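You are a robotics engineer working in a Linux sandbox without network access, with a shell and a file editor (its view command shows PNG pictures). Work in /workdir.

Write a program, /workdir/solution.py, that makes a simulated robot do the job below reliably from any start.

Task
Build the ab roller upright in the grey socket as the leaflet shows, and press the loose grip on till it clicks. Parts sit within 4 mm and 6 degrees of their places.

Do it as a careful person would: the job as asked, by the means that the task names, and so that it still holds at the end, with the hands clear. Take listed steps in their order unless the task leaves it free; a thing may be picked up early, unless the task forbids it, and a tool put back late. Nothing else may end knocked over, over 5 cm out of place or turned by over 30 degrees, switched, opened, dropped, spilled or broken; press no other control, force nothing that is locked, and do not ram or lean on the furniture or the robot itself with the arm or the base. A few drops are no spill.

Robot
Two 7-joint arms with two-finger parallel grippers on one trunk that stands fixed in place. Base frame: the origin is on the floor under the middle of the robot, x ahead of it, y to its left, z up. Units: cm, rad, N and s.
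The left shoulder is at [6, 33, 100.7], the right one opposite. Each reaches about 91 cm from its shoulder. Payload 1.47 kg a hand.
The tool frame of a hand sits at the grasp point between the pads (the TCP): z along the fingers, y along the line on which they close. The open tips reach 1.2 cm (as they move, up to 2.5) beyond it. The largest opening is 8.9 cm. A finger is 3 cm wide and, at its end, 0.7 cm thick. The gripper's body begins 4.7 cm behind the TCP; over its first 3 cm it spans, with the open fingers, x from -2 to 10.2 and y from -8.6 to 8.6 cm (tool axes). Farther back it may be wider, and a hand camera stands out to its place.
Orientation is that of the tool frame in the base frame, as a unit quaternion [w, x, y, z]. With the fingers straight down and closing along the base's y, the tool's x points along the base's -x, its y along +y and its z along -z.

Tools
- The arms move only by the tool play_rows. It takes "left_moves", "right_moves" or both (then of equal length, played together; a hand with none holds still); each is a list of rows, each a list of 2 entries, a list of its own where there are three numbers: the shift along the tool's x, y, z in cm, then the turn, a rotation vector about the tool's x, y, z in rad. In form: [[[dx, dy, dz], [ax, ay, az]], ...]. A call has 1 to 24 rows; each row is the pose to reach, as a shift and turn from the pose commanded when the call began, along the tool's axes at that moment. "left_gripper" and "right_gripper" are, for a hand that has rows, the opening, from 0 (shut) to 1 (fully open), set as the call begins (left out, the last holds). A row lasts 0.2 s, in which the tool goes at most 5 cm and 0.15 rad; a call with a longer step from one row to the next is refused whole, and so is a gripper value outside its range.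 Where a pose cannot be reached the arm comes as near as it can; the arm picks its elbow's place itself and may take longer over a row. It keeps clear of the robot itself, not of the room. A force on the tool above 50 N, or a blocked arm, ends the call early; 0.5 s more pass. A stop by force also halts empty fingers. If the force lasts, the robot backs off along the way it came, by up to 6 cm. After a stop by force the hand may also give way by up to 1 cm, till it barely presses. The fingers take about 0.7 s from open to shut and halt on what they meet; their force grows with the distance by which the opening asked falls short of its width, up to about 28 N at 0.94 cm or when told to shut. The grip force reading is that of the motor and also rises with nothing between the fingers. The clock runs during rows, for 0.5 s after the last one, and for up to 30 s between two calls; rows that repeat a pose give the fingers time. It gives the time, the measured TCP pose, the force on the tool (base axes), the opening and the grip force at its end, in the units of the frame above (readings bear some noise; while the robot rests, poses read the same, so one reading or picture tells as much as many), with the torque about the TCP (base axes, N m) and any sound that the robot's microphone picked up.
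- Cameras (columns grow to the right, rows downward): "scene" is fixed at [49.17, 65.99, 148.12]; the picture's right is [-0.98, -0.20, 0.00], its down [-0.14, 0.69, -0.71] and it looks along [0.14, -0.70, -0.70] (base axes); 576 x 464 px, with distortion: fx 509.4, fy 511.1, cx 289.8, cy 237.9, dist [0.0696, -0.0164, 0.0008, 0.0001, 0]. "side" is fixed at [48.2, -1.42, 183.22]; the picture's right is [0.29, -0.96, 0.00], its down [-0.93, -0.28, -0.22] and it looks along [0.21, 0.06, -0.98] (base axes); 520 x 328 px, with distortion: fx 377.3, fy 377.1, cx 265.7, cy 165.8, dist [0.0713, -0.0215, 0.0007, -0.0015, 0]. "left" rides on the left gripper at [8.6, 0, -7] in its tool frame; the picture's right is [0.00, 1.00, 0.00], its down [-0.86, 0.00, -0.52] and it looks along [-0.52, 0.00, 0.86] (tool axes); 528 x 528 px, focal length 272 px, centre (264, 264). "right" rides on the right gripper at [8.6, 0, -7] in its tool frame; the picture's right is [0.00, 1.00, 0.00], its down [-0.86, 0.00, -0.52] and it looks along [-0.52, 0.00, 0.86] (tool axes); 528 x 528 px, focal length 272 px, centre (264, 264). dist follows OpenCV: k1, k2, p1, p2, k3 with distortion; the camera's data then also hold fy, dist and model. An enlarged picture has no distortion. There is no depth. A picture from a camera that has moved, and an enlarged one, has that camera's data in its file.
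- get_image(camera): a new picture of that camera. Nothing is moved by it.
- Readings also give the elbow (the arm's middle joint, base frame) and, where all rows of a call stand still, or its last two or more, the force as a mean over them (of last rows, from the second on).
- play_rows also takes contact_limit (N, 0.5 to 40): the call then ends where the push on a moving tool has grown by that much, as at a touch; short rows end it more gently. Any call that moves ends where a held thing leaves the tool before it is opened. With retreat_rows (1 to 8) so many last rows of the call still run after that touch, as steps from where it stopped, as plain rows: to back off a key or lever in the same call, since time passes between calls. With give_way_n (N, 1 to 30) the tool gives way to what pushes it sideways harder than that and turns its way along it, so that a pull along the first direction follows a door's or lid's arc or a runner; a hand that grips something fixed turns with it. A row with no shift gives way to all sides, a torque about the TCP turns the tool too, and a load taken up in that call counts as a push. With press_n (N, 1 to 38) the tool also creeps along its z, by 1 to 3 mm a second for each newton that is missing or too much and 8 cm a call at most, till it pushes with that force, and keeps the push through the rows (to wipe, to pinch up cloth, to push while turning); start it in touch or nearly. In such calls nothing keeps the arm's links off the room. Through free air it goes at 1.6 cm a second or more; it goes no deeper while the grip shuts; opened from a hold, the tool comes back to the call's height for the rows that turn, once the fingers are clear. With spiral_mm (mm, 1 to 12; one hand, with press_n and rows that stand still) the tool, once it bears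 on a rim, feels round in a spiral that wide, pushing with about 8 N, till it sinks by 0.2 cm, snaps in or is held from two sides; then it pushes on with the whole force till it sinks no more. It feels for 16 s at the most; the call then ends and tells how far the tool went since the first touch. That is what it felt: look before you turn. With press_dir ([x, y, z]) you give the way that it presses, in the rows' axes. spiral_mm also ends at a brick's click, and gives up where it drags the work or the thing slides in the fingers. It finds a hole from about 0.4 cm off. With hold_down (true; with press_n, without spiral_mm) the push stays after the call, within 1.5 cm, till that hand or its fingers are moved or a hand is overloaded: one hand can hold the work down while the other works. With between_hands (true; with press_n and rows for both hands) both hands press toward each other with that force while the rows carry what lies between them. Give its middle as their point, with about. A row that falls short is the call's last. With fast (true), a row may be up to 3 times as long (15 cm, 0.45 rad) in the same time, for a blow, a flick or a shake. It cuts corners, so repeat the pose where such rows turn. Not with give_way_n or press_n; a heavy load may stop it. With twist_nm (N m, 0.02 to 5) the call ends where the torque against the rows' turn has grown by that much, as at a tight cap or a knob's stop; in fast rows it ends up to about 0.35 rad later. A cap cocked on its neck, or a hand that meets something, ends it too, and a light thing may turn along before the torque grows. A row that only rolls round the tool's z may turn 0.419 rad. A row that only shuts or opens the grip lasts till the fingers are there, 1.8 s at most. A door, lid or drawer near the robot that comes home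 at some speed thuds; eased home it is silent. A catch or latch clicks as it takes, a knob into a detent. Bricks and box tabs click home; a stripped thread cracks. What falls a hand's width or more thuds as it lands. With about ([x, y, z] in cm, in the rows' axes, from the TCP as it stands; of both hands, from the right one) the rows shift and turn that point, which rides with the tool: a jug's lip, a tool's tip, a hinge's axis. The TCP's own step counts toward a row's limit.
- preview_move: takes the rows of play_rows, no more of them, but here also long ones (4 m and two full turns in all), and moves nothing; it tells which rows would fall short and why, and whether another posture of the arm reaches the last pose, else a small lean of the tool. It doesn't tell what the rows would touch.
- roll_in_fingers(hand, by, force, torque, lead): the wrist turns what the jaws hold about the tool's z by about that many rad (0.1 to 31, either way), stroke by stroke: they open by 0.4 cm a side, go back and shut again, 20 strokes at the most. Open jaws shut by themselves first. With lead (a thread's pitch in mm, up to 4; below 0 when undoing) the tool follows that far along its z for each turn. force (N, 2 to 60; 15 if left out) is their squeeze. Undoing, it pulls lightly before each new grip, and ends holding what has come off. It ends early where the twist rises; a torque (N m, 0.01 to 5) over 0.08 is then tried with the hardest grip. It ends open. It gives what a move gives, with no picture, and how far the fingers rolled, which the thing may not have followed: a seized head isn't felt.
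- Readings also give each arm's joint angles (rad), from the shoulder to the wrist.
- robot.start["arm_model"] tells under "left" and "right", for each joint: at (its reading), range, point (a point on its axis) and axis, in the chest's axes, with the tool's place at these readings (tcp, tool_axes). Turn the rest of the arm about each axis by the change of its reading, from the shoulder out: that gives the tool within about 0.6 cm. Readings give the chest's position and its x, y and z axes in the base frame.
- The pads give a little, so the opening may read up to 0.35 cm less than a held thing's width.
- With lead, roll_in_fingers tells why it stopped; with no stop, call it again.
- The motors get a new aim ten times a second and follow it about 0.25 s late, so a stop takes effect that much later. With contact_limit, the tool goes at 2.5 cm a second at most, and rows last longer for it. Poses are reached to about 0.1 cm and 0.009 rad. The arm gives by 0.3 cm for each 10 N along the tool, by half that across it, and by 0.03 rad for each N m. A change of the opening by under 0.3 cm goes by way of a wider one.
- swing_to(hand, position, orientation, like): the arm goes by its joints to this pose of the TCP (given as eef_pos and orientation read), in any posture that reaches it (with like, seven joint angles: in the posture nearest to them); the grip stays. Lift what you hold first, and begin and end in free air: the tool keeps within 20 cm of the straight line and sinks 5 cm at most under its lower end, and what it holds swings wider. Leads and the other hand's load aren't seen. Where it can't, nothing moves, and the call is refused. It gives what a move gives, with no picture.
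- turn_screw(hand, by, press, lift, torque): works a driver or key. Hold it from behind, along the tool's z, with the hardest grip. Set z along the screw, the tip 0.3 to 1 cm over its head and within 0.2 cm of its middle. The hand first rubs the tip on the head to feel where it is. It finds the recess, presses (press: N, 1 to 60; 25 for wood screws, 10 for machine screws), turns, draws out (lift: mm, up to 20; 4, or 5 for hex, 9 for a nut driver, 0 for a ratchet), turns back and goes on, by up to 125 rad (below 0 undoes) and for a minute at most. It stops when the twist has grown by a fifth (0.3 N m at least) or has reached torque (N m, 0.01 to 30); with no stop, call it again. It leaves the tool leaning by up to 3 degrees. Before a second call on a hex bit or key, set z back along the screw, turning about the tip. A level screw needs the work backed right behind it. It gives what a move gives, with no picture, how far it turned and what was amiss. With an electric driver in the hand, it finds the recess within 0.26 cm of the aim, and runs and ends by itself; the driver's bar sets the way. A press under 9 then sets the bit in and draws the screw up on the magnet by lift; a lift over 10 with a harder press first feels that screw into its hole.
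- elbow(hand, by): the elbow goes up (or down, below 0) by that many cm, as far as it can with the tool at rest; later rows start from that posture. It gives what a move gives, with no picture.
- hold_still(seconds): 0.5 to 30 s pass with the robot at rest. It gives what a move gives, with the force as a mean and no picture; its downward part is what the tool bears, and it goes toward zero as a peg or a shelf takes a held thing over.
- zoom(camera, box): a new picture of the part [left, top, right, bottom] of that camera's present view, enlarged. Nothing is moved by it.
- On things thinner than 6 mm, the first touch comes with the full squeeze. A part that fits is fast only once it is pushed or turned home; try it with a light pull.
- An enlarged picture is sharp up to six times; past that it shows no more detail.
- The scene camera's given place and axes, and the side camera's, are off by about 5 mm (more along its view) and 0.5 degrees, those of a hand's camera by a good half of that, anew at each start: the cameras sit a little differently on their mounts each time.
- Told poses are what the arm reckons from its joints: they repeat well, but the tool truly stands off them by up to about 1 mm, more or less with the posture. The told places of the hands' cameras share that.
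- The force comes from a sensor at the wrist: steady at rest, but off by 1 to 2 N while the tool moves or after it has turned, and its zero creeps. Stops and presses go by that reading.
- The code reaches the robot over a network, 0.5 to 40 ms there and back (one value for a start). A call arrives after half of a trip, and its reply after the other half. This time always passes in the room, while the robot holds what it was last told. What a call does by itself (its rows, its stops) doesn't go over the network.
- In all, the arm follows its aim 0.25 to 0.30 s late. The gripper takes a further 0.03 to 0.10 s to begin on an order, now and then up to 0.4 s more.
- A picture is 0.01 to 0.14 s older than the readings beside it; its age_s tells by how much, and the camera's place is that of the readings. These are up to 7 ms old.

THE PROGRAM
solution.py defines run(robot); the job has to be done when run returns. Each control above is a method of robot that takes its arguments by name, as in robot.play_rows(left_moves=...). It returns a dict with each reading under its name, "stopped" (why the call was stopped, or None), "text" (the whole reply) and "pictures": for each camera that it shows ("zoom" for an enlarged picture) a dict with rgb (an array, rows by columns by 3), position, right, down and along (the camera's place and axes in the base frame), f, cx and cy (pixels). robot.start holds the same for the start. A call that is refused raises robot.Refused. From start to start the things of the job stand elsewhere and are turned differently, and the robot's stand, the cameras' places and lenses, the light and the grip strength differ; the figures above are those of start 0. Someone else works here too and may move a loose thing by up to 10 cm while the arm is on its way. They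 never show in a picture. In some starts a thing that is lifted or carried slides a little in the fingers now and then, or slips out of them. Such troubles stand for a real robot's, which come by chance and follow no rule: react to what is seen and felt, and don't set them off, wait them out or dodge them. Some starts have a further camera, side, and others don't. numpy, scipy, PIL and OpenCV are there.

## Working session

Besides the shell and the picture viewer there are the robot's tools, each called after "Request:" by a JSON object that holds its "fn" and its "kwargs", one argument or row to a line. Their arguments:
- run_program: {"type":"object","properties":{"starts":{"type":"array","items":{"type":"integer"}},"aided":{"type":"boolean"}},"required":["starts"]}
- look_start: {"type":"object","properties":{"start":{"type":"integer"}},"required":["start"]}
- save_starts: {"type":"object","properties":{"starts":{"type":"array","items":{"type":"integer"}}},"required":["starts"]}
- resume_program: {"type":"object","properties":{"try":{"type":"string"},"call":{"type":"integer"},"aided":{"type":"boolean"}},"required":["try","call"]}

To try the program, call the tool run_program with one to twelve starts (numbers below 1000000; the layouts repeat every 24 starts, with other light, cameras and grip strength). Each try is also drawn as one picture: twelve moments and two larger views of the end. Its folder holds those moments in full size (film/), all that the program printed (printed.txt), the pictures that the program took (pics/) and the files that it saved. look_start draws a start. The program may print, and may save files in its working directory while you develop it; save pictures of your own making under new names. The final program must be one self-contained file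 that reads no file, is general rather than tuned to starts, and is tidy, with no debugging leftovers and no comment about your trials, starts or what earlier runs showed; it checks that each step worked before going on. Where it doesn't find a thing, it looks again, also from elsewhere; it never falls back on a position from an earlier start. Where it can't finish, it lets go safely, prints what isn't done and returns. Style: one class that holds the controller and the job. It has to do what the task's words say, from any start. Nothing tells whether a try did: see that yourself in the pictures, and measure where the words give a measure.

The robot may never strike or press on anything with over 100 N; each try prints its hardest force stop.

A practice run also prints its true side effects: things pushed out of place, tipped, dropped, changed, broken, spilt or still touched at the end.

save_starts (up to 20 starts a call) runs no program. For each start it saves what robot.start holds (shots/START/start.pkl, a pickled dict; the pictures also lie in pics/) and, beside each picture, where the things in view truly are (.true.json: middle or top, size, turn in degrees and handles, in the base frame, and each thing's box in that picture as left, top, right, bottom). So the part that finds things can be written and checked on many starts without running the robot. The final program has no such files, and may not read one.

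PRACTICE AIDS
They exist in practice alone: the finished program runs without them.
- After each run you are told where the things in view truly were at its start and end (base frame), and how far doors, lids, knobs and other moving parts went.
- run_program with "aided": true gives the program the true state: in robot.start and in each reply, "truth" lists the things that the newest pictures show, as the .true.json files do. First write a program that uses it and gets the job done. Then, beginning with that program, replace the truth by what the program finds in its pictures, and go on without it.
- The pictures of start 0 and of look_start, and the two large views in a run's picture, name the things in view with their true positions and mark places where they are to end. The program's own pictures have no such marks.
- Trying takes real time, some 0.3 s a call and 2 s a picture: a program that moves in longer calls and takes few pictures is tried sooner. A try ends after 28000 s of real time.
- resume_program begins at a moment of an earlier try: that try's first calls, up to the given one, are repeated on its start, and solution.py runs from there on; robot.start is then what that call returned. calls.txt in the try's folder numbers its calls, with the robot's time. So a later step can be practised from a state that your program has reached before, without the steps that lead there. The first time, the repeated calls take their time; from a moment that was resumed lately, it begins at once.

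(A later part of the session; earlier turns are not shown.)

```bash
cd /workdir; sed -n 520,980p dev/main.py
```

```text
    if below.kind == "wheel":
        telling &= ~spokes(azimuth((inv(wheel.pose) @ below.pose)[:3, 0]))
    turns = np.radians(np.arange(-36, 36, 0.5))
    return spun(wheel, max(turns, key=lambda angle: (spokes(angle) == blue)[telling].sum() - abs(angle)))


def fit_disc(views, kind, at, floor):
    """Fits a ring or wheel that is seen toward a place: flat at the floor's height, or else however it lies."""
    height, size = KINDS[kind].height, KINDS[kind].size

    def guess(tilt, toward):
        axes = rotation(tilt * heading(toward))
        level = floor + size * np.sin(tilt) + height / 2 * np.cos(tilt)
        centre = on_level(views[0], project(views[0], at), level)
        return make_pose(centre - axes[:, 2] * height / 2, axes)

    best = fit(views, kind, guess(0, 0), (3, 3, 0.001), 0.0001, reach=size / 4)
    slanted = [guess(tilt, toward) for tilt, toward in product((0.4, 0.9, 1.4), np.arange(6) * np.pi / 3)]
    for pose in [make_pose(at - UP * height / 2)] + slanted:
        if best.support > 0.85:
            break
        part = fit(views, kind, pose, reach=1 + size / 6)
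        rests = -1 < surface(part)[:, 2].min() - floor < 4
        edge_on = kind == "wheel" and abs(unit(views[0].eye - middle(part)) @ part.pose[:3, 2]) < 0.25
        if part.support > best.support + 0.08 and rests and not edge_on:
            best = part
    if slant(best.pose) > np.pi / 2:
        best.pose = flipped(best)
    return with_spokes(views[0], best) if kind == "wheel" else best


def lying_pose(at, direction):
    """The pose of a red grip that lies level with its middle at a place."""
    return make_pose(at - 5.25 * direction, np.c_[-UP, np.cross(UP, direction), direction])


def rod_contrast(view, axle):
    """How much the picture differs along the axle's steel rod from what lies beside it."""
    line = carry(axle.pose, np.linspace(12, AXLE_LENGTH - 1, 24)[:, None] * UP)
    across = unit(np.cross(axle.pose[:3, 2], view.eye - line))
    offsets = np.array([-1.5, 1.5, -0.5, -0.25, 0, 0.25, 0.5])[:, None, None]
    strip = sample(view.rgb, project(view, line + offsets * across))
    difference = np.minimum(norm(strip[2:] - strip[0], axis=-1), norm(strip[2:] - strip[1], axis=-1))
    return np.median(difference.max(0) / (norm(strip[:2], axis=-1).mean(0) + 0.01))


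def find_plates(view):
    """The socket's rough pose, with its x along the length of the plate, for each wooden plate in a view."""
    top = TABLE.z + PLATE_HEIGHT
    for points in patches(view, view.masks["wood"], top, 70):
        centre, sides, angle = cv2.minAreaRect(points[:, :2].astype(np.float32))
        if 10 < min(sides) and max(sides) < 17.5:
            length = np.radians(angle) + (np.pi / 2 if sides[0] < sides[1] else 0)
            yield make_pose((*centre, top), rotation(UP * (wrap(length + np.pi / 2, np.pi) - np.pi / 2)))


def fit_red(view, points, floor):
    """Fits a grip, standing on either end or lying either way round, to a red patch."""
    centre, length = points.mean(0), lengthwise(points)
    away = unit((centre - view.eye) * LEVEL)
    nearest = centre + away * ((points - centre) @ away).min()
    standing = Bag(kind="grip", pose=make_pose(on_level(view, project(view, nearest), floor) + 2 * away))
    guesses = [fit([view], "grip", pose, (2, 2, 0.2), 0.02) for pose in (standing.pose, flipped(standing))]
    guesses += [fit([view], "grip", lying_pose(centre, way), (2, 2, 1), (0.1, 0.1, 0.3))
                for way in (length, -length)]
    return max(guesses, key=lambda guess: guess.support)


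def find_parts(view, region, floor, with_axle):
    """All parts that lie at about the floor's height in a region of a picture; two discs may touch."""
    parts = []
    for kind, least in (("ring", 2.0), ("wheel", 25)):
        level = floor + 0.8 * KINDS[kind].height
        for points in patches(view, view.masks[KINDS[kind].colour] & region, level, least):
            centre, radius = cv2.minEnclosingCircle(points[:, :2].astype(np.float32))
            spare = radius / KINDS[kind].size - 1
            ends = (0,) if spare < 0.25 else (0, -spare, spare) if spare < 1.4 else ()
            parts += [fit_disc([view], kind, (*centre, level) + end * KINDS[kind].size * lengthwise(points), floor)
                      for end in ends]
    for points in patches(view, view.masks["red"] & region, floor + 2.5, 7):
        grip = fit_red(view, points, floor)
        axle = Bag(kind="axle", pose=flipped(grip), support=grip.support)
        parts.append(axle if with_axle and slant(grip.pose) > 0.7 and rod_contrast(view, axle) > 0.2 else grip)
    for part in parts:
        edge = carry(part.pose, outline(part.kind, carry(inv(part.pose), view.eye))[0])
        part.support *= min(1, visible(view, edge).sum() / (0.8 * len(edge) + 1))
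        part.floor = floor
    return [part for part in parts if over_table(middle(part))]


def silhouette(view, clouds):
    """The region of a picture that the clouds of points take up, with a margin."""
    region = np.zeros(view.rgb.shape[:2], np.uint8)
    for points in clouds:
        pixels = project(view, points).clip(-5000, 5000).astype(np.int32)
        cv2.fillConvexPoly(region, cv2.convexHull(pixels), 1)
    return cv2.dilate(region, np.ones((15, 15), np.uint8)) > 0


# ---------------------------------------------------------------- the job

class RollerBuilder:
    """Drives the robot through the leaflet's steps. What goes wrong raises RuntimeError and is tried again."""

    def __init__(self, robot):
        self.robot = robot
        self.troubles = (RuntimeError, ValueError, cv2.error, robot.Refused)
        self.readings = dict(robot.start)
        self.arms, self.cameras = {}, {}
        for hand in SIDE:
            model, picture = robot.start["arm_model"][hand], robot.start["pictures"][hand]
            self.arms[hand] = Bag(base=robot.start["chest position"], at=np.array(model["at"]),
                                  point=np.array(model["point"]), axis=unit(model["axis"]),
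                                  range=np.array(model["range"]),
                                  tool=make_pose(model["tcp"], np.array(model["tool_axes"]).T))
            self.cameras[hand] = Bag(mount=MOUNT, gain=np.ones(3), width=picture["rgb"].shape[1],
                                     f=picture["f"], centre=np.array([picture["cx"], picture["cy"]]))
        self.sockets = {}        # the socket's pose as each hand has measured it
        self.fixtures = {}       # the socket on its plate, and the axle's rest
        self.screens = []        # what hides things from the cameras, besides the hands
        self.stack = []          # the parts that are built in
        self.loose = []          # the other parts, where they were last seen
        self.held = None         # the part in a hand, with its pose in the tool frame
        self.bringer = None      # the hand that may have left a part at the socket, not yet checked
        self.misses = []         # the tool's poses at which taking a part has failed in this step
        self.vain_searches = 0
        self.clicked = False

    # ------------------------------------------------------------ readings and plain moves

    def take_in(self, reply):
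        """Keeps a reply's readings and listens for the grip's click."""
        self.readings.update(reply)
        self.clicked |= any(sound in str(reply.get("heard")) for sound in ("snap", "click"))
        return reply

    def tool(self, hand):
        w, x, y, z = self.readings[hand + "_orientation"]
        return make_pose(self.readings[hand + "_eef_pos"], Rotation.from_quat([x, y, z, w]).as_matrix())

    def opening(self, hand):
        return float(np.clip(self.readings[hand + "_grip_width"], 0, WIDEST))

    def laden(self, hand):
        return self.held is not None and self.held.hand == hand

    def joints(self, hand):
        return np.array(self.readings[hand + "_joint angles"])

    def bearing(self, hand, point):
        """The azimuth from the hand's shoulder to a point."""
        return azimuth(np.asarray(point) - self.arms[hand].base - self.arms[hand].point[0])

    def swivelled(self, hand, pose, by):
        """A pose of the tool, shifted and turned along with the arm."""
        goal = shifted(pose, by)
        return turned(goal, UP * (self.bearing(hand, goal[:3, 3]) - self.bearing(hand, pose[:3, 3])), goal[:3, 3])

    def squared(self, hand, pose):
        """A pose of the tool, turned into the upright plane through its arm."""
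        toward = self.bearing(hand, pose[:3, 3])
        return make_pose(pose[:3, 3], leaning(toward, np.arctan2(pose[:3, 2] @ heading(toward), -pose[2, 2])))

    def move(self, hand, *poses, step=2.5, limit=None):
        """Takes the tool along straight legs, a step a row, or until it feels a push of limit newtons.

        Returns why it was stopped, or None.
        """
        path, options = between([self.tool(hand), *poses], step), {}
        if limit is None:
            path.append(path[-1])
        else:
            options["contact_limit"] = limit
        for chunk in np.array_split(np.array(path), -(-len(path) // 24)):
            rows = [[row[:3, 3].tolist(), rotation_vector(row).tolist()] for row in inv(self.tool(hand)) @ chunk]
            reply = self.take_in(self.robot.play_rows(**{hand + "_moves": rows}, **options))
            if reply["stopped"]:
                return reply["stopped"]
        return None

    def set_fingers(self, hand, opening):
        rows = [[[0, 0, 0], [0, 0, 0]]] * 4
        self.take_in(self.robot.play_rows(**{hand + "_moves": rows, hand + "_gripper": opening / WIDEST}))

    # ------------------------------------------------------------ keeping clear

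    def built_wheels(self):
        return [part for part in self.stack if part.kind == "wheel"]

    def obstacles(self, without=None):
        parts = [part for part in (*self.fixtures.values(), *self.stack, *self.loose) if part is not without]
        return np.concatenate([surface(part) for part in parts] + [[(TABLE.back, 0, TABLE.z)]])

    def hand_clearance(self, pose, opening, points):
        """The room between the hand and the points or, for all but the fingertips, the table."""
        boxes = hand_boxes(opening)
        local = carry(inv(pose), points)
        near = local[(np.abs(local - (2.5, 0, -8)) < (11.5, 12, 14)).all(1)]
        return min(3.0, box_distance(boxes, near), headroom(carry(pose, box_corners(boxes[4:]))))

    def arm_clearance(self, hand, joints, points):
        """The room between the wrist and forearm and the points or the table."""
        tool, at, axes = forward(self.arms[hand], joints)
        flange, wrist = carry(tool, [(0, 0, -20), (0, 0, -24.7)])
        room = np.inf
        for a, b, radius in ((flange, wrist, 4.5), (wrist, at[5], 5.0), (at[5], at[3], 5.5),
                             (at[5] - 4.5 * axes[5], at[5] + 4.5 * axes[5], 5.0)):
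            line = np.linspace(a, b, 8)
            to_table = np.hypot((TABLE.front - line[:, 0]).clip(0), (line[:, 2] - TABLE.z).clip(0))
            room = min(room, np.r_[to_table, segment_distance(a, b, points)].min() - radius)
        return room

    def reaches(self, hand, pose, opening, points, room):
        """Whether the arm can hold the tool at a pose with so much room; at its dead point it would sway."""
        if self.hand_clearance(pose, opening, points) < room:
            return False
        joints = inverse(self.arms[hand], pose)
        return (joints is not None and joints[3] > 0.6 and steadiness(joints) > 0.65
                and self.arm_clearance(hand, joints, points) > room)

    def find_way(self, hand, goal, width, preferred):
        """The first way to a pose that is clear for the arm, the hand and what it holds."""
        arm, start, points = self.arms[hand], self.tool(hand), self.obstacles()
        tree = cKDTree(points)

        def room(pose):
            least = self.hand_clearance(pose, width, points)
            if self.laden(hand):
                load = carry(pose, surface(self.held))
                least = min(least, tree.query(load, distance_upper_bound=4)[0].min(), headroom(load))
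            return least

        def passable(way, widening, slack):
            if any(room(pose) < min(2.0, *(least + widening * distance(pose, end) for end, least in ends))
                   for pose in between(way, 2.0)):
                return False
            postures = np.array([joints for _, joints in plan_swings(arm, way, self.joints(hand))])
            if len(postures) == 0 or any(self.arm_clearance(hand, joints, points) < 0 for joints in postures):
                return False
            tidy = inverse(arm, goal)
            elbow_out = np.abs(postures[:, 2]).max() - max(abs(tidy[2]), abs(self.joints(hand)[2]))
            return max(elbow_out, np.abs(postures[-1] - tidy).max()) < slack

        def retreats(pose):
            return [shifted(pose, by) for by in (0, 8 * UP, 16 * UP, (-6, 10 * SIDE[hand], 3), -12 * pose[:3, 2])]

        ends = [(end, room(end) - 0.2) for end in (start, goal)]
        ways, detours = [*preferred, [goal]], []
        for z in max(start[2, 3], goal[2, 3]) + np.array([0, 4, 8, 14, 22]):
            a, b = (shifted(pose, UP * (z - pose[2, 3])) for pose in (start, goal))
            ways += [[a, goal], [b, goal], [a, b, goal], [a, self.squared(hand, a), self.squared(hand, b), b, goal]]
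        for a, b in product(retreats(start), retreats(goal)):
            ways.append([a, self.home(hand), b, goal])
            detours.append([a, self.squared(hand, a), self.home(hand), self.squared(hand, b), b, goal])
        for slack, widening, way in product((0.5, np.inf), (0.15, 0), ways + detours):
            if passable([start, *way], widening, slack):
                return way
        raise RuntimeError(f"the {hand} hand has no clear way")

    def travel(self, hand, goal, opening=None, preferred=()):
        """Takes the hand, with what it holds, to a pose by a clear way."""
        way = self.find_way(hand, goal, opening or self.opening(hand), preferred)
        if opening and abs(opening - self.opening(hand)) > 0.2:
            self.set_fingers(hand, opening)
        for pose in way:
            if pose is goal or norm(self.tool(hand) - pose) > 0.2:
                self.unwind(hand)
                stopped = self.go_straight(hand, pose)
                if self.laden(hand):
                    self.check_hold()
                if stopped or distance(self.tool(hand), pose) > 1.5:
                    raise RuntimeError(f"the {hand} hand did not arrive ({stopped or 'it fell short'})")
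        self.unwind(hand)

    def go_straight(self, hand, goal):
        """Goes one leg through free air. Returns why it was stopped, or None."""
        swings = plan_swings(self.arms[hand], [self.tool(hand), goal], self.joints(hand))
        if not swings or suits_rows([self.joints(hand), *(joints for _, joints in swings)]):
            return self.move(hand, goal, step=2.0 if self.laden(hand) else 3.0)
        return next(filter(None, (self.swing(hand, *swing) for swing in swings)), None)

    def swing(self, hand, pose, joints):
        x, y, z, w = Rotation.from_matrix(pose[:3, :3]).as_quat().tolist()
        reply = self.robot.swing_to(hand=hand, position=pose[:3, 3].tolist(), orientation=[w, x, y, z],
                                    like=joints.tolist())
        return self.take_in(reply)["stopped"]

    def unwind(self, hand):
        """Undoes the joints' drift toward their ends, in swings that leave the tool where it is."""
        pose = self.tool(hand)
        for _ in range(8):
            joints = self.joints(hand)
            better = next_posture(self.arms[hand], pose, joints)
            if better is None or np.abs(better - joints).max() < 0.25:
                return
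            if self.swing(hand, pose, better) or np.abs(self.joints(hand) - joints).max() < 0.1:
                return

    def home(self, hand):
        """Where the hand waits, with a view of its half of the table."""
        return make_pose((44, 29 * SIDE[hand], TABLE.z + 33), leaning(-0.1 * SIDE[hand], 0.66))

    def swing_home(self, hand):
        """Takes a hand that is in free air home, with its elbow up."""
        self.swing(hand, self.home(hand), inverse(self.arms[hand], self.home(hand)))

    def go_home(self, hand):
        """Takes an empty hand home from anywhere, and opens it."""
        home = self.home(hand)
        try:
            if distance(self.tool(hand), home) > 1:
                self.travel(hand, home)
        except RuntimeError:
            tool = self.tool(hand)
            self.move(hand, shifted(tool, UP * max(home[2, 3] + 12 - tool[2, 3], 1)), step=0.5, limit=8)
            if self.tool(hand)[2, 3] < home[2, 3] + 8:
                raise
            self.swing_home(hand)
        if np.abs(inverse(self.arms[hand], home) - self.joints(hand)).max() > 0.35:
            self.swing_home(hand)
        if self.opening(hand) < WIDEST - 0.2:
            self.set_fingers(hand, WIDEST)

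    # ------------------------------------------------------------ looking

    def picture(self, hand):
        return self.take_in(self.robot.get_image(camera=hand))["pictures"][hand]

    def look(self, hand, part=None):
        """A view from the hand's camera; enlarged to a part, if one is given."""
        camera = self.cameras[hand]
        pose = self.tool(hand) @ camera.mount
        picture = None
        if part:
            ball = middle(part) + (KINDS[part.kind].size + 2) * unit(list(product((-1, 0, 1), repeat=3)))
            pixels = project(Bag(pose=pose, f=camera.f, centre=camera.centre), ball).clip(0, camera.width)
            side = int(max(np.ptp(pixels, axis=0).max(), camera.width / 5))
            corner = ((pixels.min(0) + pixels.max(0) - side) / 2).clip(0, camera.width - side).astype(int)
            if side < 0.85 * camera.width:
                reply = self.robot.zoom(camera=hand, box=np.r_[corner, corner + side].tolist())
                picture = self.take_in(reply)["pictures"]["zoom"]
        view = make_view(picture or self.picture(hand), pose, camera.gain)
        view.screens = self.screens + [(inv(self.tool(h)), hand_boxes(self.opening(h))[:-2]) for h in SIDE]
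        return view

    def aim_camera(self, hand, at, away, slope, toward=None):
        """Brings the camera to look at a point, along an azimuth and sloping from straight down."""
        points = self.obstacles()
        overhang = [surface(wheel) for wheel in self.built_wheels() if wheel.pose[2, 3] > at[2]]
        toward = self.bearing(hand, at) if toward is None else toward
        changes = ((0, 0), (4, 0), (0, 0.25), (4, -0.2), (9, 0), (4, 0.5), (14, 0.2), (6, 0.75))
        for aside, (farther, flatter) in product((0, -0.6, -1.2, 0.6, 1.2), changes):
            sight = leaning(toward + aside * SIDE[hand], slope + flatter)[:, 2]
            eye = at - (away + farther) * sight
            facing = self.bearing(hand, eye)
            axes = leaning(facing, np.arctan2(sight @ heading(facing), -sight[2]) + CAMERA_LEAN - 0.2)
            pose = make_pose(eye - axes @ MOUNT[:3, 3], axes)
            if (all(segment_distance(eye, at, wheel).min() > 1.5 for wheel in overhang)
                    and self.reaches(hand, pose, WIDEST, points, 2.0)):
                self.travel(hand, pose, WIDEST)
                return
        raise RuntimeError(f"the {hand} camera finds no place to look from")

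    def calibrate(self, hand):
        """Finds the camera's colour cast on the table, and its true seat from the open fingers."""
        camera = self.cameras[hand]
        for ahead, aside in ((16, 4), (10, 12), (20, -6), (24, 14)):
            self.travel(hand, shifted(self.home(hand), (ahead, aside * SIDE[hand], -4)), WIDEST)
            picture = self.picture(hand)
            pixels = picture["rgb"][100:300:4, ::4].reshape(-1, 3).astype(float)
            light = pixels.min(1)
            low, high = np.percentile(light, (45, 85))
            table = np.median(pixels[(light >= low) & (light <= high)], axis=0)
            camera.gain = table.mean() / table
            fingers = fit([make_view(picture, MOUNT, camera.gain)], "fingers", np.eye(4), 0.3, 0.003, MOUNT, 0.9)
            if fingers.support > 0.8:
                camera.mount = inv(fingers.pose) @ MOUNT
                return
        raise RuntimeError(f"the {hand} camera does not show the fingers")

    def loose_parts(self, view):
        """The parts in a view that are not yet built in: on the table, or fallen onto what is built."""
        parts = find_parts(view, ~silhouette(view, map(surface, self.stack)), TABLE.z, not self.stack)
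        for top in (self.built_wheels() or self.stack[1:])[-1:]:
            around = silhouette(view, [carry(top.pose, tube(13, 0, 14))])
            floor = top.pose[2, 3] + (2.8 if top.kind == "wheel" else -6)    # on a ring, a wheel hangs aslant
            parts += [part for part in find_parts(view, around, floor, False)
                      if "wheel" in (part.kind, top.kind) and part.support > (0.6 if part.kind == "wheel" else 0.45)
                      and 2 < norm((middle(part) - middle(top)) * LEVEL) < 9]
        return parts

    def note(self, parts):
        """Adds parts to the known ones; of two sightings of one part the better one stays."""
        kept = []
        for part in sorted(self.loose + parts, key=lambda part: -part.support):
            if not any(same_part(part, other) for other in kept):
                kept.append(part)
        self.loose = kept

    def survey(self):
        """Looks over the table afresh, with both hands at home."""
        for hand in SIDE:
            self.go_home(hand)
        self.loose = []
        self.note([part for hand in SIDE for part in self.loose_parts(self.look(hand))])

    def search(self):
        """Views of the table, and of the built-in wheels, from one more place after another."""
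        aims = [(hand, np.array([x, y * SIDE[hand] - 5, TABLE.z]), 38, 0.15)
                for (x, y), hand in product(((62, 12), (78, 16), (60, 44), (78, 44)), ("right", "left"))]
        aims[2:2] = [(hand, middle(wheel) + 4 * UP, 28, 0.6) for wheel in self.built_wheels()[-1:] for hand in SIDE]
        for hand, *aim in aims:
            self.go_home(OTHER[hand])
            with suppress(RuntimeError):
                self.aim_camera(hand, *aim)
                yield self.look(hand)

    def find_socket(self, views):
        """Finds the socket on its plate, and lets each hand measure it from close above."""
        plate = next((plate for view in chain(views, self.search()) for plate in find_plates(view)), None)
        if plate is None:
            raise RuntimeError("the socket is nowhere to be seen")
        self.fixtures["socket"] = Bag(kind="socket", pose=plate)
        for hand in SIDE:
            self.go_home(OTHER[hand])
            for away, slope in ((17, 0.05), (21, 0.2), (25, 0.35)):
                self.aim_camera(hand, carry(plate, 5 * UP), away, slope)
                view = self.look(hand)
                socket = fit([view], "socket", next(find_plates(view), plate), (2, 2, 0.1), 0.001)
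                socket = fit([self.look(hand, socket)], "socket", socket.pose, (1, 1, 0.1), 0.001, reach=0.4)
                if socket.support > 0.7:
                    break
            else:
                raise RuntimeError("the socket could not be measured")
            self.sockets[hand], self.fixtures["socket"] = socket.pose, socket
        self.screens = [(inv(socket.pose), SOCKET_BOX)]

    def locate(self, kind):
        """Finds the nearest loose part of a kind that a hand can take, and returns the plan for it."""
        self.survey()
        tried = []
        for view in chain([None], self.search()):
            if view:
                self.note(self.loose_parts(view))
            sightings = [part for part in self.loose if part.kind == kind and part.support > 0.1
                         and sum(same_part(part, other) for other in tried) < 2]
            sightings.sort(key=lambda part: (part.support < 0.5, self.misses_at(middle(part)) // 2,
                                             distance(part.pose, self.sockets["left"])))
            for sighting in sightings:
                tried.append(sighting)
                with suppress(RuntimeError):
                    return self.plan_grasp(self.measure(sighting), built_in=False)
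        self.vain_searches += 1
        raise RuntimeError(f"no loose {kind} is to be seen where a hand can take it")

    def measure(self, sighting):
        """Looks closely at a sighted part, from two sides."""
        kind, size = sighting.kind, KINDS[sighting.kind].size
        hand = "left" if middle(sighting)[1] > 0 else "right"
        self.go_home(OTHER[hand])
```

```bash
cd /workdir; sed -n 980,1450p dev/main.py
```

```text
        self.go_home(OTHER[hand])
        self.aim_camera(hand, middle(sighting), 19 + size, 0.0)
        views = [self.look(hand)]
        seen = [part for part in self.loose_parts(views[0]) if part.support > 0.3]
        self.loose = [part for part in self.loose if part is not sighting]
        self.note(seen)
        part = min((part for part in seen if part.kind == kind), default=None,
                   key=lambda part: norm(middle(part) - middle(sighting)))
        if part:
            with suppress(RuntimeError):
                self.aim_camera(hand, middle(part), 17 + size, 0.4)
                views.append(self.look(hand, part))
            if kind in DISCS:
                part = fit_disc(views, kind, middle(part), part.floor)
            else:
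                part = fit(views, kind, part.pose, reach=1.5)
        if part is None or part.support < 0.45:
            raise RuntimeError(f"the {kind} cannot be made out")
        if kind == "axle" and "rest" not in self.fixtures:
            under = carry(part.pose, 11.05 * UP)[:2]
            axes = rotation(UP * azimuth(part.pose[:3, 2]))
            self.fixtures["rest"] = Bag(kind="rest", pose=make_pose((*under, TABLE.z), axes))
        self.loose = [other for other in self.loose if not same_part(part, other)] + [part]
        return part

    def find_built_in(self, kind):
        """Looks for the part that a hand has left at the socket. Returns it, or None."""
        hand = self.bringer
        expected = Bag(kind=kind, pose=self.seat(hand))
        self.go_home(OTHER[hand])
        for farther, aside in ((0, 0), (3, 0.5), (6, -0.5)):
            self.aim_camera(hand, middle(expected), 20 + KINDS[kind].size + farther,
                            0.0 if kind == "wheel" else 0.85, self.bearing(hand, middle(expected)) + aside)
            view = self.look(hand, expected)
            part = fit([view], kind, expected.pose, (0.02, 0.02, 2), 0.02, reach=1.2)
            if part.support > 0.55 and part.pose[2, 3] > expected.pose[2, 3] - 1:
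                return with_upper_spokes(view, part, self.stack[-1]) if kind == "wheel" else part
        return None

    # ------------------------------------------------------------ planning a grasp

    def seat(self, hand):
        """Where the next part belongs, as this hand measures it; a wheel with its spokes as in the leaflet."""
        return shifted(self.sockets[hand], UP * sum(KINDS[part.kind].height for part in self.stack))

    def entry(self, hand):
        """The height at which the next part meets the socket's mouth or the axle's tip."""
        return self.sockets[hand][2, 3] + (AXLE_LENGTH if self.stack else KINDS["socket"].height)

    def skew(self, hand, pose):
        """How far the tool is turned out of the upright plane through its arm."""
        return abs(wrap(azimuth(pose[:3, 1]) + np.pi / 2 - self.bearing(hand, pose[:3, 3])))

    def handiest(self, hand, kind, place, grasp):
        """Of the poses in which an upright part looks the same at a place, the easiest for the arm."""
        turns = np.arange(0, 2 * np.pi - 0.01, SPOKE_PITCH if kind == "wheel" else 0.05)
        return min((turned(place, UP * angle, place[:3, 3]) for angle in turns),
                   key=lambda pose: self.skew(hand, pose @ grasp))

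    def grasps(self, hand, part):
        """Poses of the tool in the part's frame that hold it well, each with a cost."""
        def grasp(toward, lean, point, pad):
            axes = leaning(toward, lean)
            return make_pose(point - axes @ pad, axes)

        to_part = part.pose[:3, :3].T
        ahead = azimuth(to_part @ heading(self.bearing(hand, middle(part))))
        corner = (-1.5, 0, fingertip(KINDS[part.kind].width))
        if part.kind == "wheel":
            for gap, off, way, lean in product(range(5), (0, -0.1, 0.1), (-1, 1), (0.52, 0.7)):
                spot = (gap + 0.5) * SPOKE_PITCH + off
                toward = spot + way * np.pi / 2
                point = 7.2 * heading(spot) - (2.1 - 2.8 * lean) * heading(toward) + 0.3 * UP
                yield 2 * abs(off) + 4 * lean, grasp(toward, lean, point, corner)
        elif part.kind == "ring":
            for toward, lean in product(ahead + np.arange(-15, 16) * 0.2, (1.03, 1.2, 0.9, 0.6, 0.2)):
                point = min(2 * lean - 1.7, lean - 0.75) * heading(toward) + 0.1 * UP
                yield 4 * abs(lean - 1.03), grasp(toward, lean, point, corner)
        elif slant(part.pose) < 0.7:
            spot = 13.2 if part.kind == "axle" else 7.0
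            for off, lean in product(np.arange(-6, 7) * 0.2, (1.1, 0.9)):
                yield -2 * lean, grasp(ahead + off, lean, spot * UP, (0, 0, 0.6))
        else:
            spots = (13.2, 15.0, 18.0) if part.kind == "axle" else (7.0, 5.5, 8.5)
            leans = (1.15, 1.35) if part.kind == "axle" else (1.15, 1.35, 1.6, 2.0, 2.4, -0.75, -1.15, -1.6, -2.0)
            onto = to_part @ -UP if slant(part.pose) < 2.4 else heading(ahead)
            for off, lean, spot, depth in product(np.arange(-3, 4) * 0.25, leans, spots, (0.7, 1.1, 1.5, 1.9)):
                yield (abs(off) + 2 * abs(lean - (1.2 if lean > 0 else -1.6)) + depth + abs(spot - spots[0]) / 3,
                       grasp(azimuth(onto * lean) + off, lean, spot * UP, (0, 0, depth)))

    def misses_at(self, point, axes=None):
        """How often taking a part has failed near a point in this step, and with the tool turned like that."""
        return sum(norm(pose[:3, 3] - point) < 9 and (axes is None or norm(pose[:3, :3] - axes) < 0.5)
                   for pose in self.misses)

    def grasp_options(self, part):
        """Each hand's grasps with a way out, the best first. A ring on edge may count either face as its top."""
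        fallen = slant(part.pose) > 0.7
        stances = [part.pose, flipped(part)] if part.kind == "ring" and fallen else [part.pose]
        corners, options = box_corners(hand_boxes(KINDS[part.kind].width)), []
        for hand, stance in product(SIDE, stances):
            for cost, grasp in self.grasps(hand, Bag(kind=part.kind, pose=stance)):
                pose = stance @ grasp
                if pose[2, 0] > -0.6 and carry(pose, corners)[:, 2].min() > TABLE.z:
                    skew = self.skew(hand, pose)
                    cost += skew * (0.3 if fallen else 1) + 4 * (skew > 2) + max(0, -SIDE[hand] * pose[1, 3]) / 8
                    cost += 2 * self.misses_at(pose[:3, 3], pose[:3, :3])
                    outs = [stance[:3, 2]] if part.kind == "wheel" else [UP, -pose[:3, 2]]
                    options += [Bag(cost=cost + 1.5 * i, hand=hand, stance=stance, grasp=grasp, out=out)
                                for i, out in enumerate(outs)]
        return sorted(options, key=lambda option: option.cost)

    def plan_grasp(self, part, built_in):
        """The best grasp option that has room, with the fingers' opening and the seat to bring the part to.

        Where no good grasp serves for building the part in, the seat is None: it has to be put down first.
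        """
        kind, points, makeshift = KINDS[part.kind], self.obstacles(without=part), None
        points = points[points[:, 2] > surface(part)[:, 2].min() + 0.4]
        gaps = ((kind.opening, 0.35), (kind.width + 0.8, 0.1))
        for (opening, room), option in product(gaps, self.grasp_options(part)):
            if makeshift and option.cost > makeshift.cost + 2.5:
                break
            hand, grasp = option.hand, option.grasp
            way = [shifted(option.stance @ grasp, option.out * by) for by in (0, 2.5, 6)]
            if all(self.reaches(hand, pose, opening, points, room) for pose in way):
                seat = self.seat(hand) if built_in else self.handiest(hand, part.kind, self.seat(hand), grasp)
                plan = Bag(part=part, built_in=built_in, opening=opening, seat=seat, **vars(option))
                if built_in or self.can_build_in(hand, seat @ grasp, kind.width):
                    return plan
                makeshift = makeshift or plan
        if makeshift is None or part.kind == "axle":
            raise RuntimeError(f"the {part.kind} lies where no hand can take it")
        makeshift.seat = None
        return makeshift

    def can_build_in(self, hand, seated, opening):
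        """Whether the tool, with its camera on top, can come down along the axle to a pose."""
        seat = self.seat(hand)[2, 3]
        points = np.concatenate([surface(part) for part in (self.fixtures["socket"], *self.stack)])
        points = points[points[:, 2] > seat + 1]
        way = [shifted(seated, UP * rise) for rise in np.linspace(0, self.entry(hand) + 3 - seat, 3)]
        return (seated[2, 0] > 0 and seated[2, 2] < 0.3
                and all(self.reaches(hand, pose, opening, points, 0.1) for pose in way))

    def free_spot(self):
        """A pose for the held part on its hand's side of the table, as far as can be from everything."""
        held = self.held
        spots = np.array(list(product(range(61, 71, 3), SIDE[held.hand] * np.arange(12, 46, 3), [TABLE.z])))
        spot = spots[cKDTree(self.obstacles() * LEVEL).query(spots * LEVEL)[0].argmax()]
        grasp, ahead = inv(held.pose), self.bearing(held.hand, spot)
        if held.kind != "grip" or slant(held.origin) < 0.7:
            return self.handiest(held.hand, held.kind, make_pose(spot), grasp)
        from_above = make_pose(0, rotation(-UP * azimuth(grasp[:3, 2])))
        places = [lying_pose(spot + 2 * UP, heading(ahead + angle)) @ from_above for angle in (-1.5, 0, 1.5)]
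        lay = held.origin[:3, 2]
        return min(places, key=lambda place: self.skew(held.hand, place @ grasp) - place[:3, 2] @ lay / 2)

    # ------------------------------------------------------------ handling a part

    def take(self, plan):
        """Closes the fingers on a part, after a last look that it is still there."""
        part, built_in, hand, pose = plan.part, plan.built_in, plan.hand, plan.stance @ plan.grasp
        pads = carry(pose, box_corners(hand_boxes(plan.opening)[:2]))
        rise = min((surface(part) @ plan.out).max() + 1.5 - (pads @ plan.out).min(), 8)
        self.misses.append(pose)
        self.go_home(OTHER[hand])
        self.travel(hand, shifted(pose, rise * plan.out), plan.opening)
        view = self.look(hand, part)
        now = fit([view], part.kind, plan.stance, (1, 1, 0.001), (0.0001, 0.0001, 0.03), reach=0.8)
        if part.kind == "wheel" and not built_in:
            now = with_spokes(view, now)
        if now.support < 0.4 or distance(now.pose @ plan.grasp, pose) > 1.2:
            raise RuntimeError(f"the {part.kind} is no longer where it was")
        pose = now.pose @ plan.grasp
        if self.move(hand, shifted(pose, (rise - 1) * plan.out), pose, step=0.45, limit=6):
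            short = distance(self.tool(hand), pose) > 0.4
            self.move(hand, shifted(self.tool(hand), (rise if short else 0.15) * plan.out))
            if short:
                raise RuntimeError(f"the fingers met something above the {part.kind}")
        self.set_fingers(hand, 0)
        self.held = Bag(kind=part.kind, hand=hand, pose=inv(self.tool(hand)) @ now.pose, seat=plan.seat,
                        origin=None if built_in else now.pose)
        self.check_hold()
        self.misses.pop()
        self.loose = [other for other in self.loose if other is not part]
        lift = 0.4 * UP if built_in else 5 * (UP if part.kind == "wheel" else plan.out)
        self.move(hand, shifted(pose, lift), step=1.0)
        self.check_hold()

    def holds(self):
        return abs(self.opening(self.held.hand) - KINDS[self.held.kind].width) < 0.7

    def check_hold(self):
        if not self.holds():
            raise RuntimeError(f"the {self.held.kind} is not in the fingers")

    def held_part(self):
        return Bag(kind=self.held.kind, pose=self.tool(self.held.hand) @ self.held.pose, support=0.0)

    def foot(self):
        """The height of the held part's lower face."""
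        return self.held_part().pose[2, 3]

    def watch(self, at, away):
        """Lets the other hand look on from the side, if the held part is too long for its own hand's camera."""
        if self.held.kind not in DISCS:
            self.aim_camera(OTHER[self.held.hand], at, away, 0.95, 0.9 * SIDE[self.held.hand])

    def see_held(self):
        """Measures how the part sits in the fingers: a disc with the hand's own camera, else with the other."""
        self.check_hold()
        held, part, tool = self.held, self.held_part(), self.tool(self.held.hand)
        camera = held.hand if held.kind in DISCS else OTHER[held.hand]
        view = self.look(camera, part)
        view.pose[:3, 3] += (self.sockets[held.hand] - self.sockets[camera])[:3, 3]
        pads = tool @ make_pose((0, 0, 1.2))
        swings = (0,) if held.kind == "ring" else (0, -0.2, 0.2, -0.45, 0.45)
        guesses = [shifted(turned(part.pose, tool[:3, 1] * swing, pads[:3, 3]), -drop * UP)
                   for swing, drop in product(swings, np.arange(0, 4 if held.kind in DISCS else 10, 1.5))]
        seen = best_fit(view, held.kind, guesses, *PLAY[held.kind], pads)
        square = seen.support > 0.7
        if not square:
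            seen = best_fit(view, held.kind, [seen.pose, *guesses[:5]], 2, 0.3, pads)
        if seen.support > 0.4:
            held.pose = inv(tool) @ seen.pose
        if not square or not self.can_build_in(held.hand, held.seat @ inv(held.pose), KINDS[held.kind].width):
            raise RuntimeError(f"the {held.kind} is not seen to sit well in the fingers")

    def over_seat(self, height, aside=0):
        """The tool's pose that holds the part upright over its seat, with its foot at a height."""
        held = self.held
        return shifted(held.seat @ inv(held.pose), UP * (height - held.seat[2, 3]) + aside)

    def ease_down(self, aside=0):
        """Circles a little on the way down, so that a part that has caught on an edge slides in."""
        poses = [self.over_seat(self.foot() - 0.035 * i, aside + 0.2 * heading(i * np.pi / 3)) for i in range(24)]
        return self.move(self.held.hand, *poses, limit=12)

    def spots_by_socket(self):
        """Places beside the socket to raise the held part at; near, bare and far from the table's edge first."""
        held, seat = self.held, self.held.seat[:3, 3]
        radius = 8 if held.kind == "wheel" else 2
        around = heading(SIDE[held.hand] * np.linspace(0.8, 2.6, 13))
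        spots = (seat + (radius + (15 if self.built_wheels() else 10)) * around) * LEVEL
        others = np.concatenate([surface(part) for part in self.loose] + [[seat]])
        crowding = (radius + 4 - cKDTree(others * LEVEL).query(spots)[0]).clip(0)
        costs = norm(spots - middle(self.held_part()) * LEVEL, axis=1) + 6 * crowding
        return spots[np.argsort(costs + 1.5 * np.abs(spots[:, 0] - TABLE.middle))]

    def raise_by_socket(self):
        """Carries the held part low and away from the table's edge, and raises it beside the socket."""
        held, spots = self.held, self.spots_by_socket()
        hand, start, centre = held.hand, self.tool(held.hand), surface(self.held_part()).mean(0) * LEVEL
        above = self.over_seat(self.entry(hand) + 3.5)
        for spot in sorted(spots, key=lambda spot: norm(spot - spots[0])):
            goal = self.swivelled(hand, above, spot - held.seat[:3, 3] * LEVEL)
            if self.reaches(hand, goal, self.opening(hand), self.obstacles(), 2):
                break
        else:
            raise RuntimeError(f"the {hand} hand cannot bring the {held.kind} to the socket")
        inward = np.array([max(TABLE.middle - centre[0], 0), 0, 0])
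        ways = []
        for rise, spot, share in product((0, 3, 8), spots[:3], (0.7, 0)):
            a, b = (self.swivelled(hand, start, by + rise * UP) for by in (share * inward, spot - centre))
            ways += [[a, b, goal], [a, self.squared(hand, b), goal]]
        self.travel(hand, goal, preferred=ways)

    def bring(self):
        """Carries the held part over the socket, after a look beside it at how the part sits."""
        held = self.held
        hand, entry = held.hand, self.entry(held.hand)
        self.draw_off()
        self.raise_by_socket()
        self.watch(middle(self.held_part()), 30)
        self.see_held()
        self.watch(np.r_[held.seat[:2, 3], entry + 4], 25)
        self.bringer = hand
        self.travel(hand, self.over_seat(entry + 3.5))
        self.see_held()

    def thread(self):
        """Feels the held part onto the axle, or the axle into the socket."""
        held = self.held
        hand, entry = held.hand, self.entry(held.hand)
        for aside in [0, 0, *(0.3 * heading(np.arange(4) * np.pi / 2))]:
            self.move(hand, self.over_seat(entry + 2.5, aside), self.over_seat(entry + 0.9, aside), step=1.0)
            self.see_held()
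            self.move(hand, self.over_seat(entry + 0.6, aside))
            stopped = self.move(hand, self.over_seat(entry - 2, aside), step=0.15, limit=4)
            if stopped and self.holds():
                stopped = self.ease_down(aside) or self.move(hand, self.over_seat(entry - 2.5), step=0.15, limit=8)
            self.check_hold()
            if not stopped:
                return
            self.move(hand, shifted(self.tool(hand), 3 * UP), step=0.5)
        raise RuntimeError(f"the {held.kind} does not go in")

    def turn_into_line(self):
        """Turns a part that was taken where it is built in about the axle, to how it belongs."""
        held = self.held
        angle = rotation_vector(held.seat @ inv(self.held_part().pose))[2]
        arc = [turned(self.tool(held.hand), UP * a, held.seat[:3, 3]) for a in np.linspace(0, angle, 12)]
        self.move(held.hand, *arc, limit=12)

    def lower(self):
        """Slides the threaded part down until it is felt to sit."""
        held, catches = self.held, 0
        seat = held.seat[2, 3]
        while self.foot() > seat + 1.0:
            stopped = self.move(held.hand, self.over_seat(max(self.foot() - 6, seat + 0.6)), step=0.45, limit=8)
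            self.check_hold()
            catches += bool(stopped)
            if stopped and (self.foot() < seat + 2 or catches > 3 or self.ease_down()):
                return
        self.move(held.hand, self.over_seat(seat - 0.2), step=0.1, limit=3)

    def press(self):
        """Presses the held grip down, harder each time, until it has clicked."""
        hand = self.held.hand
        for force in (18, 28, 38):
            self.check_hold()
            self.move(hand, shifted(self.tool(hand), -1.2 * UP), step=0.07, limit=force)
            if self.clicked:
                return

    def draw_off(self):
        """Lifts the held part clear if it is in the socket or on the axle, even by a gap between its spokes."""
        hand, part = self.held.hand, self.held_part()
        if norm(middle(part)[:2] - self.seat(hand)[:2, 3]) < (7 if part.kind == "wheel" else 2):
            rise = max(self.entry(hand) + 3 - surface(part)[:, 2].min(), 0)
            self.move(hand, shifted(self.tool(hand), rise * UP), step=0.45, limit=15)
            self.check_hold()

    def put_down(self, place):
        """Sets the held part down gently."""
        hand = self.held.hand
        self.draw_off()
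        self.go_home(OTHER[hand])
        pose = place @ inv(self.held.pose)
        self.travel(hand, shifted(pose, 4 * UP))
        self.move(hand, shifted(pose, -0.5 * UP), step=0.2, limit=4)
        self.let_go()

    def let_go(self):
        """Opens the fingers and draws the hand away: upward on the table, backward at the socket."""
        hand, part = self.held.hand, self.held_part()
        self.set_fingers(hand, max(KINDS[part.kind].opening, self.opening(hand)))
        self.held, tool = None, self.tool(hand)
        if surface(part)[:, 2].min() < TABLE.z + 3:
            self.loose.append(part)
        if self.bringer:
            self.loose.append(Bag(kind=part.kind, pose=self.seat(hand), support=0.0))
        if norm((part.pose - self.seat(hand))[:2, 3]) < 2.5:
            clear = shifted(tool, UP * (4.0 if part.kind == "wheel" else 0.8))
            self.move(hand, clear, shifted(clear, 2 * UP - 7 * unit(tool[:3, 2] * LEVEL)), step=1.0)
        else:
            self.move(hand, shifted(tool, 6 * UP), step=1.0)

    def free_hand(self):
        """After a trouble: puts the part back where it was taken, if the fingers still hold it."""
        if self.held and self.holds() and self.held.origin is not None:
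            self.misses.append(self.held.origin @ inv(self.held.pose))
            self.put_down(self.held.origin)
        elif self.held:
            self.let_go()

    # ------------------------------------------------------------ the steps

    def prepare(self):
        """Calibrates the cameras and finds the socket."""
        for hand in SIDE:
            if self.fixtures:
                self.go_home(hand)
            else:
                self.swing_home(hand)
        for hand in SIDE:
            self.calibrate(hand)
        views = [self.look(hand) for hand in SIDE]
        self.note([part for view in views for part in self.loose_parts(view)])
        self.find_socket(views)

    def sits_right(self, part):
        off = inv(self.seat(self.bringer)) @ part.pose
        return (abs(off[2, 3]) < 0.4 and slant(off) < 0.07
                and (part.kind != "wheel" or abs(azimuth(off[:3, 0])) < 0.048)
                and (part.kind != "grip" or self.clicked))

    def top_wheel_has_turned(self):
        """Looks whether a falling part has turned a wheel on top of the stack. If so, its step is open again."""
        if not self.stack or self.stack[-1].kind != "wheel":
            return False
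        wheel = self.stack.pop()
        with suppress(RuntimeError):
            now = self.find_built_in("wheel")
            if now and not self.sits_right(now):
                self.loose.append(now)
                return True
        self.stack.append(wheel)
        return False

    def advance(self):
        """Takes the next step one stage on: builds its part in, or checks it and puts it right."""
        kind = STEPS[len(self.stack)]
        self.free_hand()
        part = self.find_built_in(kind) if self.bringer else None
        if part and self.sits_right(part):
            self.stack.append(part)
            self.screens[1:] = [(inv(self.sockets[self.bringer]), ROD_BOX)]
            self.bringer, self.misses, self.vain_searches = None, [], 0
            return
        if part:
            self.loose = [other for other in self.loose if not same_part(part, other)] + [part]
            self.take(self.plan_grasp(part, built_in=True))
            self.bringer = self.held.hand
            self.turn_into_line()
        else:
            if self.bringer and self.top_wheel_has_turned():
                return
            self.bringer, self.clicked = None, False
            self.take(self.locate(kind))
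            if self.held.seat is None:
                self.put_down(self.free_spot())
                return
            self.bring()
            self.thread()
        self.lower()
        if kind == "grip":
            self.press()
        self.let_go()

    def persist(self, stage, done):
        """Repeats a stage until it is done. Returns whether it is."""
        for _ in range(TRIES):
            if done() or self.vain_searches >= SEARCHES:
                break
            try:
                stage()
            except self.troubles as trouble:
                print(f"Trouble: {trouble}.")
        return done()

    def withdraw(self):
        """Sets down whatever is still held and takes both hands home."""
        with suppress(*self.troubles):
            self.free_hand()
        with suppress(*self.troubles):
            if self.held:
                tool = self.tool(self.held.hand)
                self.move(self.held.hand, shifted(tool, UP * (TABLE.z - tool[2, 3])), step=0.3, limit=4)
                self.let_go()
        for hand in SIDE:
            with suppress(*self.troubles):
                self.go_home(hand)

    def run(self):
        going = self.persist(self.prepare, lambda: len(self.sockets) == len(SIDE))
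        for step in range(len(STEPS)):
            going = going and self.persist(self.advance, lambda: len(self.stack) > step)
        self.withdraw()
        if going:
            print("Done: the roller stands in its socket, and the grip has clicked.")
        else:
            print(f"Not done: {', '.join(STEPS[len(self.stack):])} not built in.")


def run(robot):
    RollerBuilder(robot).run()
```

View /workdir/runs/035_start1203/film.png

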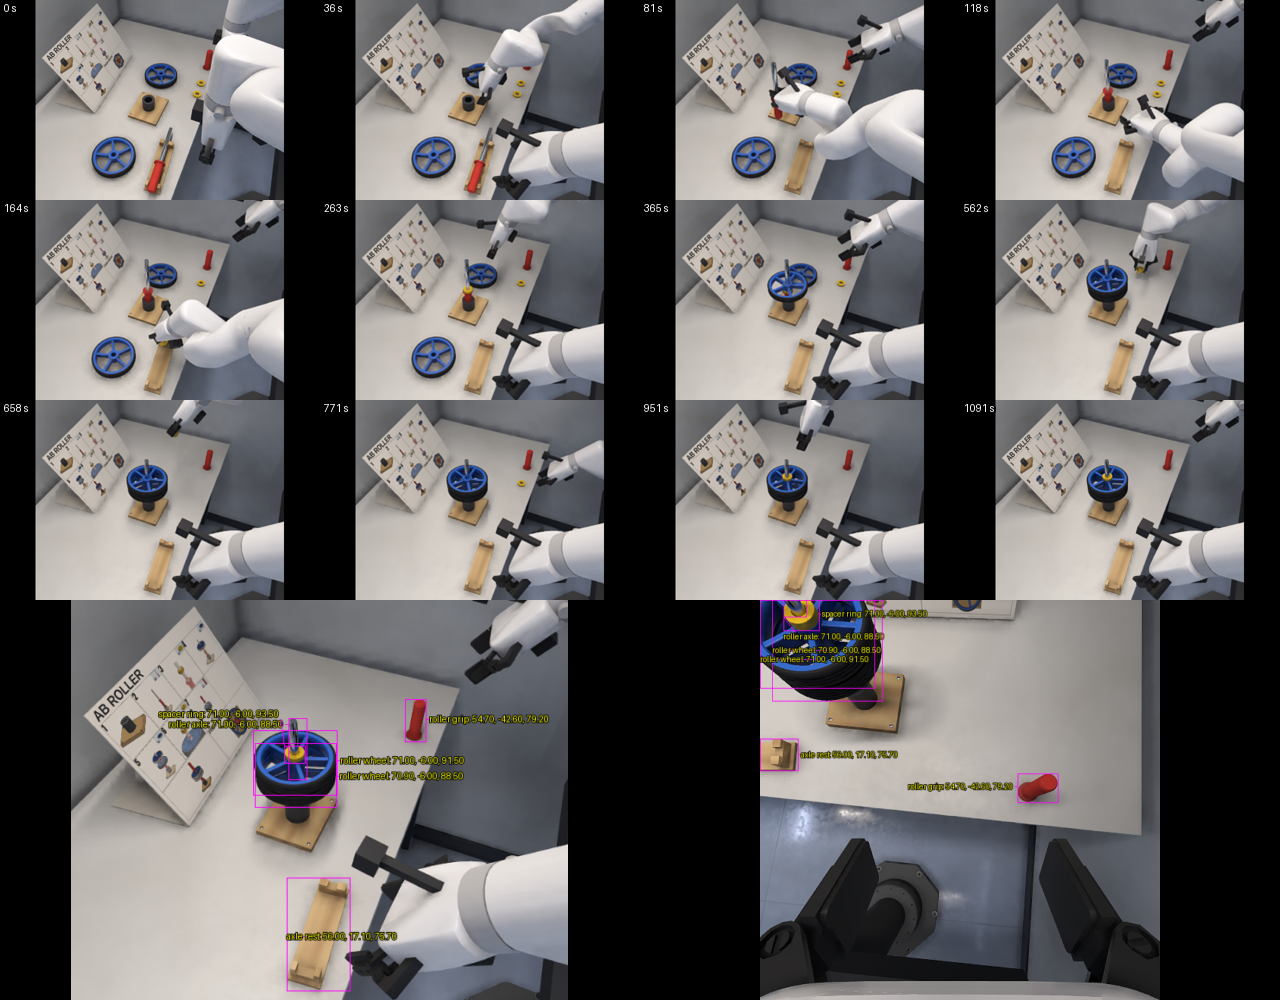

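```bash
cd /workdir; ls runs/035_start1203/pics/*.png | xargs -n1 basename | tr '\n' ' '; echo; cat dev/mont.py; cat dev/off.py; cat dev/mk.sh; wc -l runs/035_start1203/calls.txt; head -30 runs/035_start1203/calls.txt | cut -c1-200
```

```text
000_left.png 000_right.png 000_scene.png 000_side.png 005_left.png 007_right.png 008_left.png 009_right.png 019_left.png 020_zoom.png 036_right.png 037_zoom.png 045_left.png 046_right.png 048_left.png 052_zoom.png 063_zoom.png 083_zoom.png 087_zoom.png 089_zoom.png 109_zoom.png 117_left.png 118_right.png 123_right.png 127_zoom.png 144_zoom.png 172_left.png 173_right.png 178_right.png 181_zoom.png 192_left.png 196_zoom.png 199_zoom.png 210_zoom.png 213_zoom.png 215_zoom.png 228_zoom.png 235_left.png 236_right.png 239_right.png 242_zoom.png 248_left.png 252_zoom.png 256_zoom.png 263_left.png 265_left.png 267_left.png 278_zoom.png 280_left.png 281_right.png 284_right.png 287_zoom.png 291_right.png 293_right.png 296_zoom.png 303_left.png 307_left.png 318_right.png 322_right.png 325_left.png 328_right.png 332_left.png 335_right.png 338_left.png 340_left.png 341_right.png 343_right.png 347_zoom.png 351_right.png 353_right.png 356_zoom.png 362_left.png 367_left.png 377_right.png 381_right.png 385_left.png 388_right.png 391_left.png 394_right.png 397_left.png 400_left.png 401_right.png 403_right.png 406_zoom.png 411_zoom.png 417_right.png 420_right.png 422_right.png 432_zoom.png 434_left.png 435_right.png 441_right.png 444_zoom.png 457_zoom.png 471_zoom.png 491_left.png 492_right.png 497_right.png 500_zoom.png 505_right.png 509_right.png 512_zoom.png 529_zoom.png 545_zoom.png 571_left.png 572_right.png 577_right.png 580_zoom.png 586_right.png 590_right.png 593_zoom.png 599_left.png 602_left.png 612_right.png 616_right.png 620_left.png 623_right.png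 626_left.png 629_right.png 632_left.png 634_left.png 635_right.png 640_right.png 643_zoom.png 662_zoom.png 678_zoom.png 706_left.png 707_right.png 712_right.png 715_zoom.png 720_right.png 725_right.png 728_zoom.png 738_zoom.png 750_zoom.png 754_zoom.png 756_zoom.png 764_zoom.png 776_zoom.png 779_zoom.png 784_zoom.png 788_zoom.png 790_zoom.png 795_zoom.png 805_zoom.png 807_zoom.png 809_zoom.png 811_zoom.png 813_zoom.png 815_zoom.png 817_left.png 818_right.png 820_right.png 823_left.png 827_left.png 838_right.png 842_right.png 845_left.png 848_right.png 851_left.png 854_right.png 857_left.png 859_left.png 860_right.png 862_right.png 865_left.png 869_left.png 880_right.png 884_right.png 887_left.png 890_right.png 893_left.png 896_right.png 899_left.png 
import sys
from PIL import Image
out=sys.argv[1]; cols=int(sys.argv[2]); sc=float(sys.argv[3]); fs=sys.argv[4:]
ims=[Image.open(f).convert('RGB') for f in fs]
ims=[i.resize((int(i.width*sc),int(i.height*sc)),Image.LANCZOS) for i in ims]
w=max(i.width for i in ims);h=max(i.height for i in ims)
W=Image.new('RGB',(cols*w,-(-len(ims)//cols)*h))
for k,i in enumerate(ims): W.paste(i,((k%cols)*w,(k//cols)*h))
W.save(out)
"""offline helpers: load a view of a run"""
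import sys,pickle,glob,cv2,numpy as np
sys.path.insert(0,'/workdir/dev')
sys.dont_write_bytecode=True
from main import *
np.set_printoptions(precision=2,suppress=True,linewidth=200)
def load(run,n):
    d=run if '/' in run else '/workdir/runs/'+run
    m=pickle.load(open(d+'/meta.pkl','rb'))[n]
    calls=[int(l.split()[0]) for l in open(d+'/calls.txt') if 'get_image' in l or 'zoom' in l]
    pics=sorted((p for p in glob.glob(d+'/pics/*.png') if '/000_' not in p),key=lambda p:int(p.split('/')[-1].split('_')[0]))
    f=pics[calls.index(n)]
    v=make_view(dict(rgb=cv2.imread(f)[...,::-1],f=m['f'],cx=m['centre'][0]+.5,cy=m['centre'][1]+.5),m['pose'],m['gain'])
    v.screens=m['hands']; return v,m
def tool(m,h):
    w,x,y,z=m['readings'][h+'_orientation']
    return make_pose(m['readings'][h+'_eef_pos'],Rotation.from_quat([x,y,z,w]).as_matrix())
def draw(v,p,name):
    im=(v.rgb.clip(0,1)*255).astype(np.uint8)[...,::-1].copy()
    for q in (p if isinstance(p,list) else [p]):
        pts=carry(q.pose,outline(q.kind,carry(inv(q.pose),v.eye))[0])
        for u in project(v,pts[visible(v,pts)]): cv2.circle(im,tuple(np.round(u).astype(int).tolist()),1,(0,255,0),-1)
    cv2.imwrite(name,im)

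import re
def fits(pat,who,kind):
    for d in sorted(glob.glob('/workdir/runs/'+pat)):
        seen=set()
        for l in open(d+'/printed.txt'):
            m=re.match(rf'   fit {who} {kind} pic (\d+)',l)
            if m and m[1] not in seen: seen.add(m[1]); yield d,int(m[1])
def truth(m,kind,c):
    return min((t for t in m['truth'] if t['name'].endswith(kind)),key=lambda t:norm(c-t['centre']))
#!/bin/bash
cd /workdir/dev; cat main.py wrap.py $1 > ../solution.py; python -m py_compile ../solution.py; rm -rf ../__pycache__
840 runs/035_start1203/calls.txt
1 3.8 s swing_to
2 7.4 s swing_to
3 9.4 s play_rows
4 9.5 s get_image
5 11.5 s play_rows
6 11.5 s get_image
7 11.6 s get_image
8 11.6 s get_image
9 14.2 s play_rows
10 15.3 s swing_to
11 16.1 s swing_to
12 16.9 s swing_to
13 18.6 s swing_to
14 19.6 s swing_to
15 20.7 s swing_to
16 20.7 s get_image
17 20.8 s zoom
18 22.1 s swing_to
19 23.1 s swing_to
20 24.8 s swing_to
21 26.5 s swing_to
22 28.3 s swing_to
23 29.2 s swing_to
24 30.5 s swing_to
25 31.5 s swing_to
26 33.2 s swing_to
27 34.1 s swing_to
28 35.1 s swing_to
29 36.1 s swing_to
30 36.1 s get_image
```

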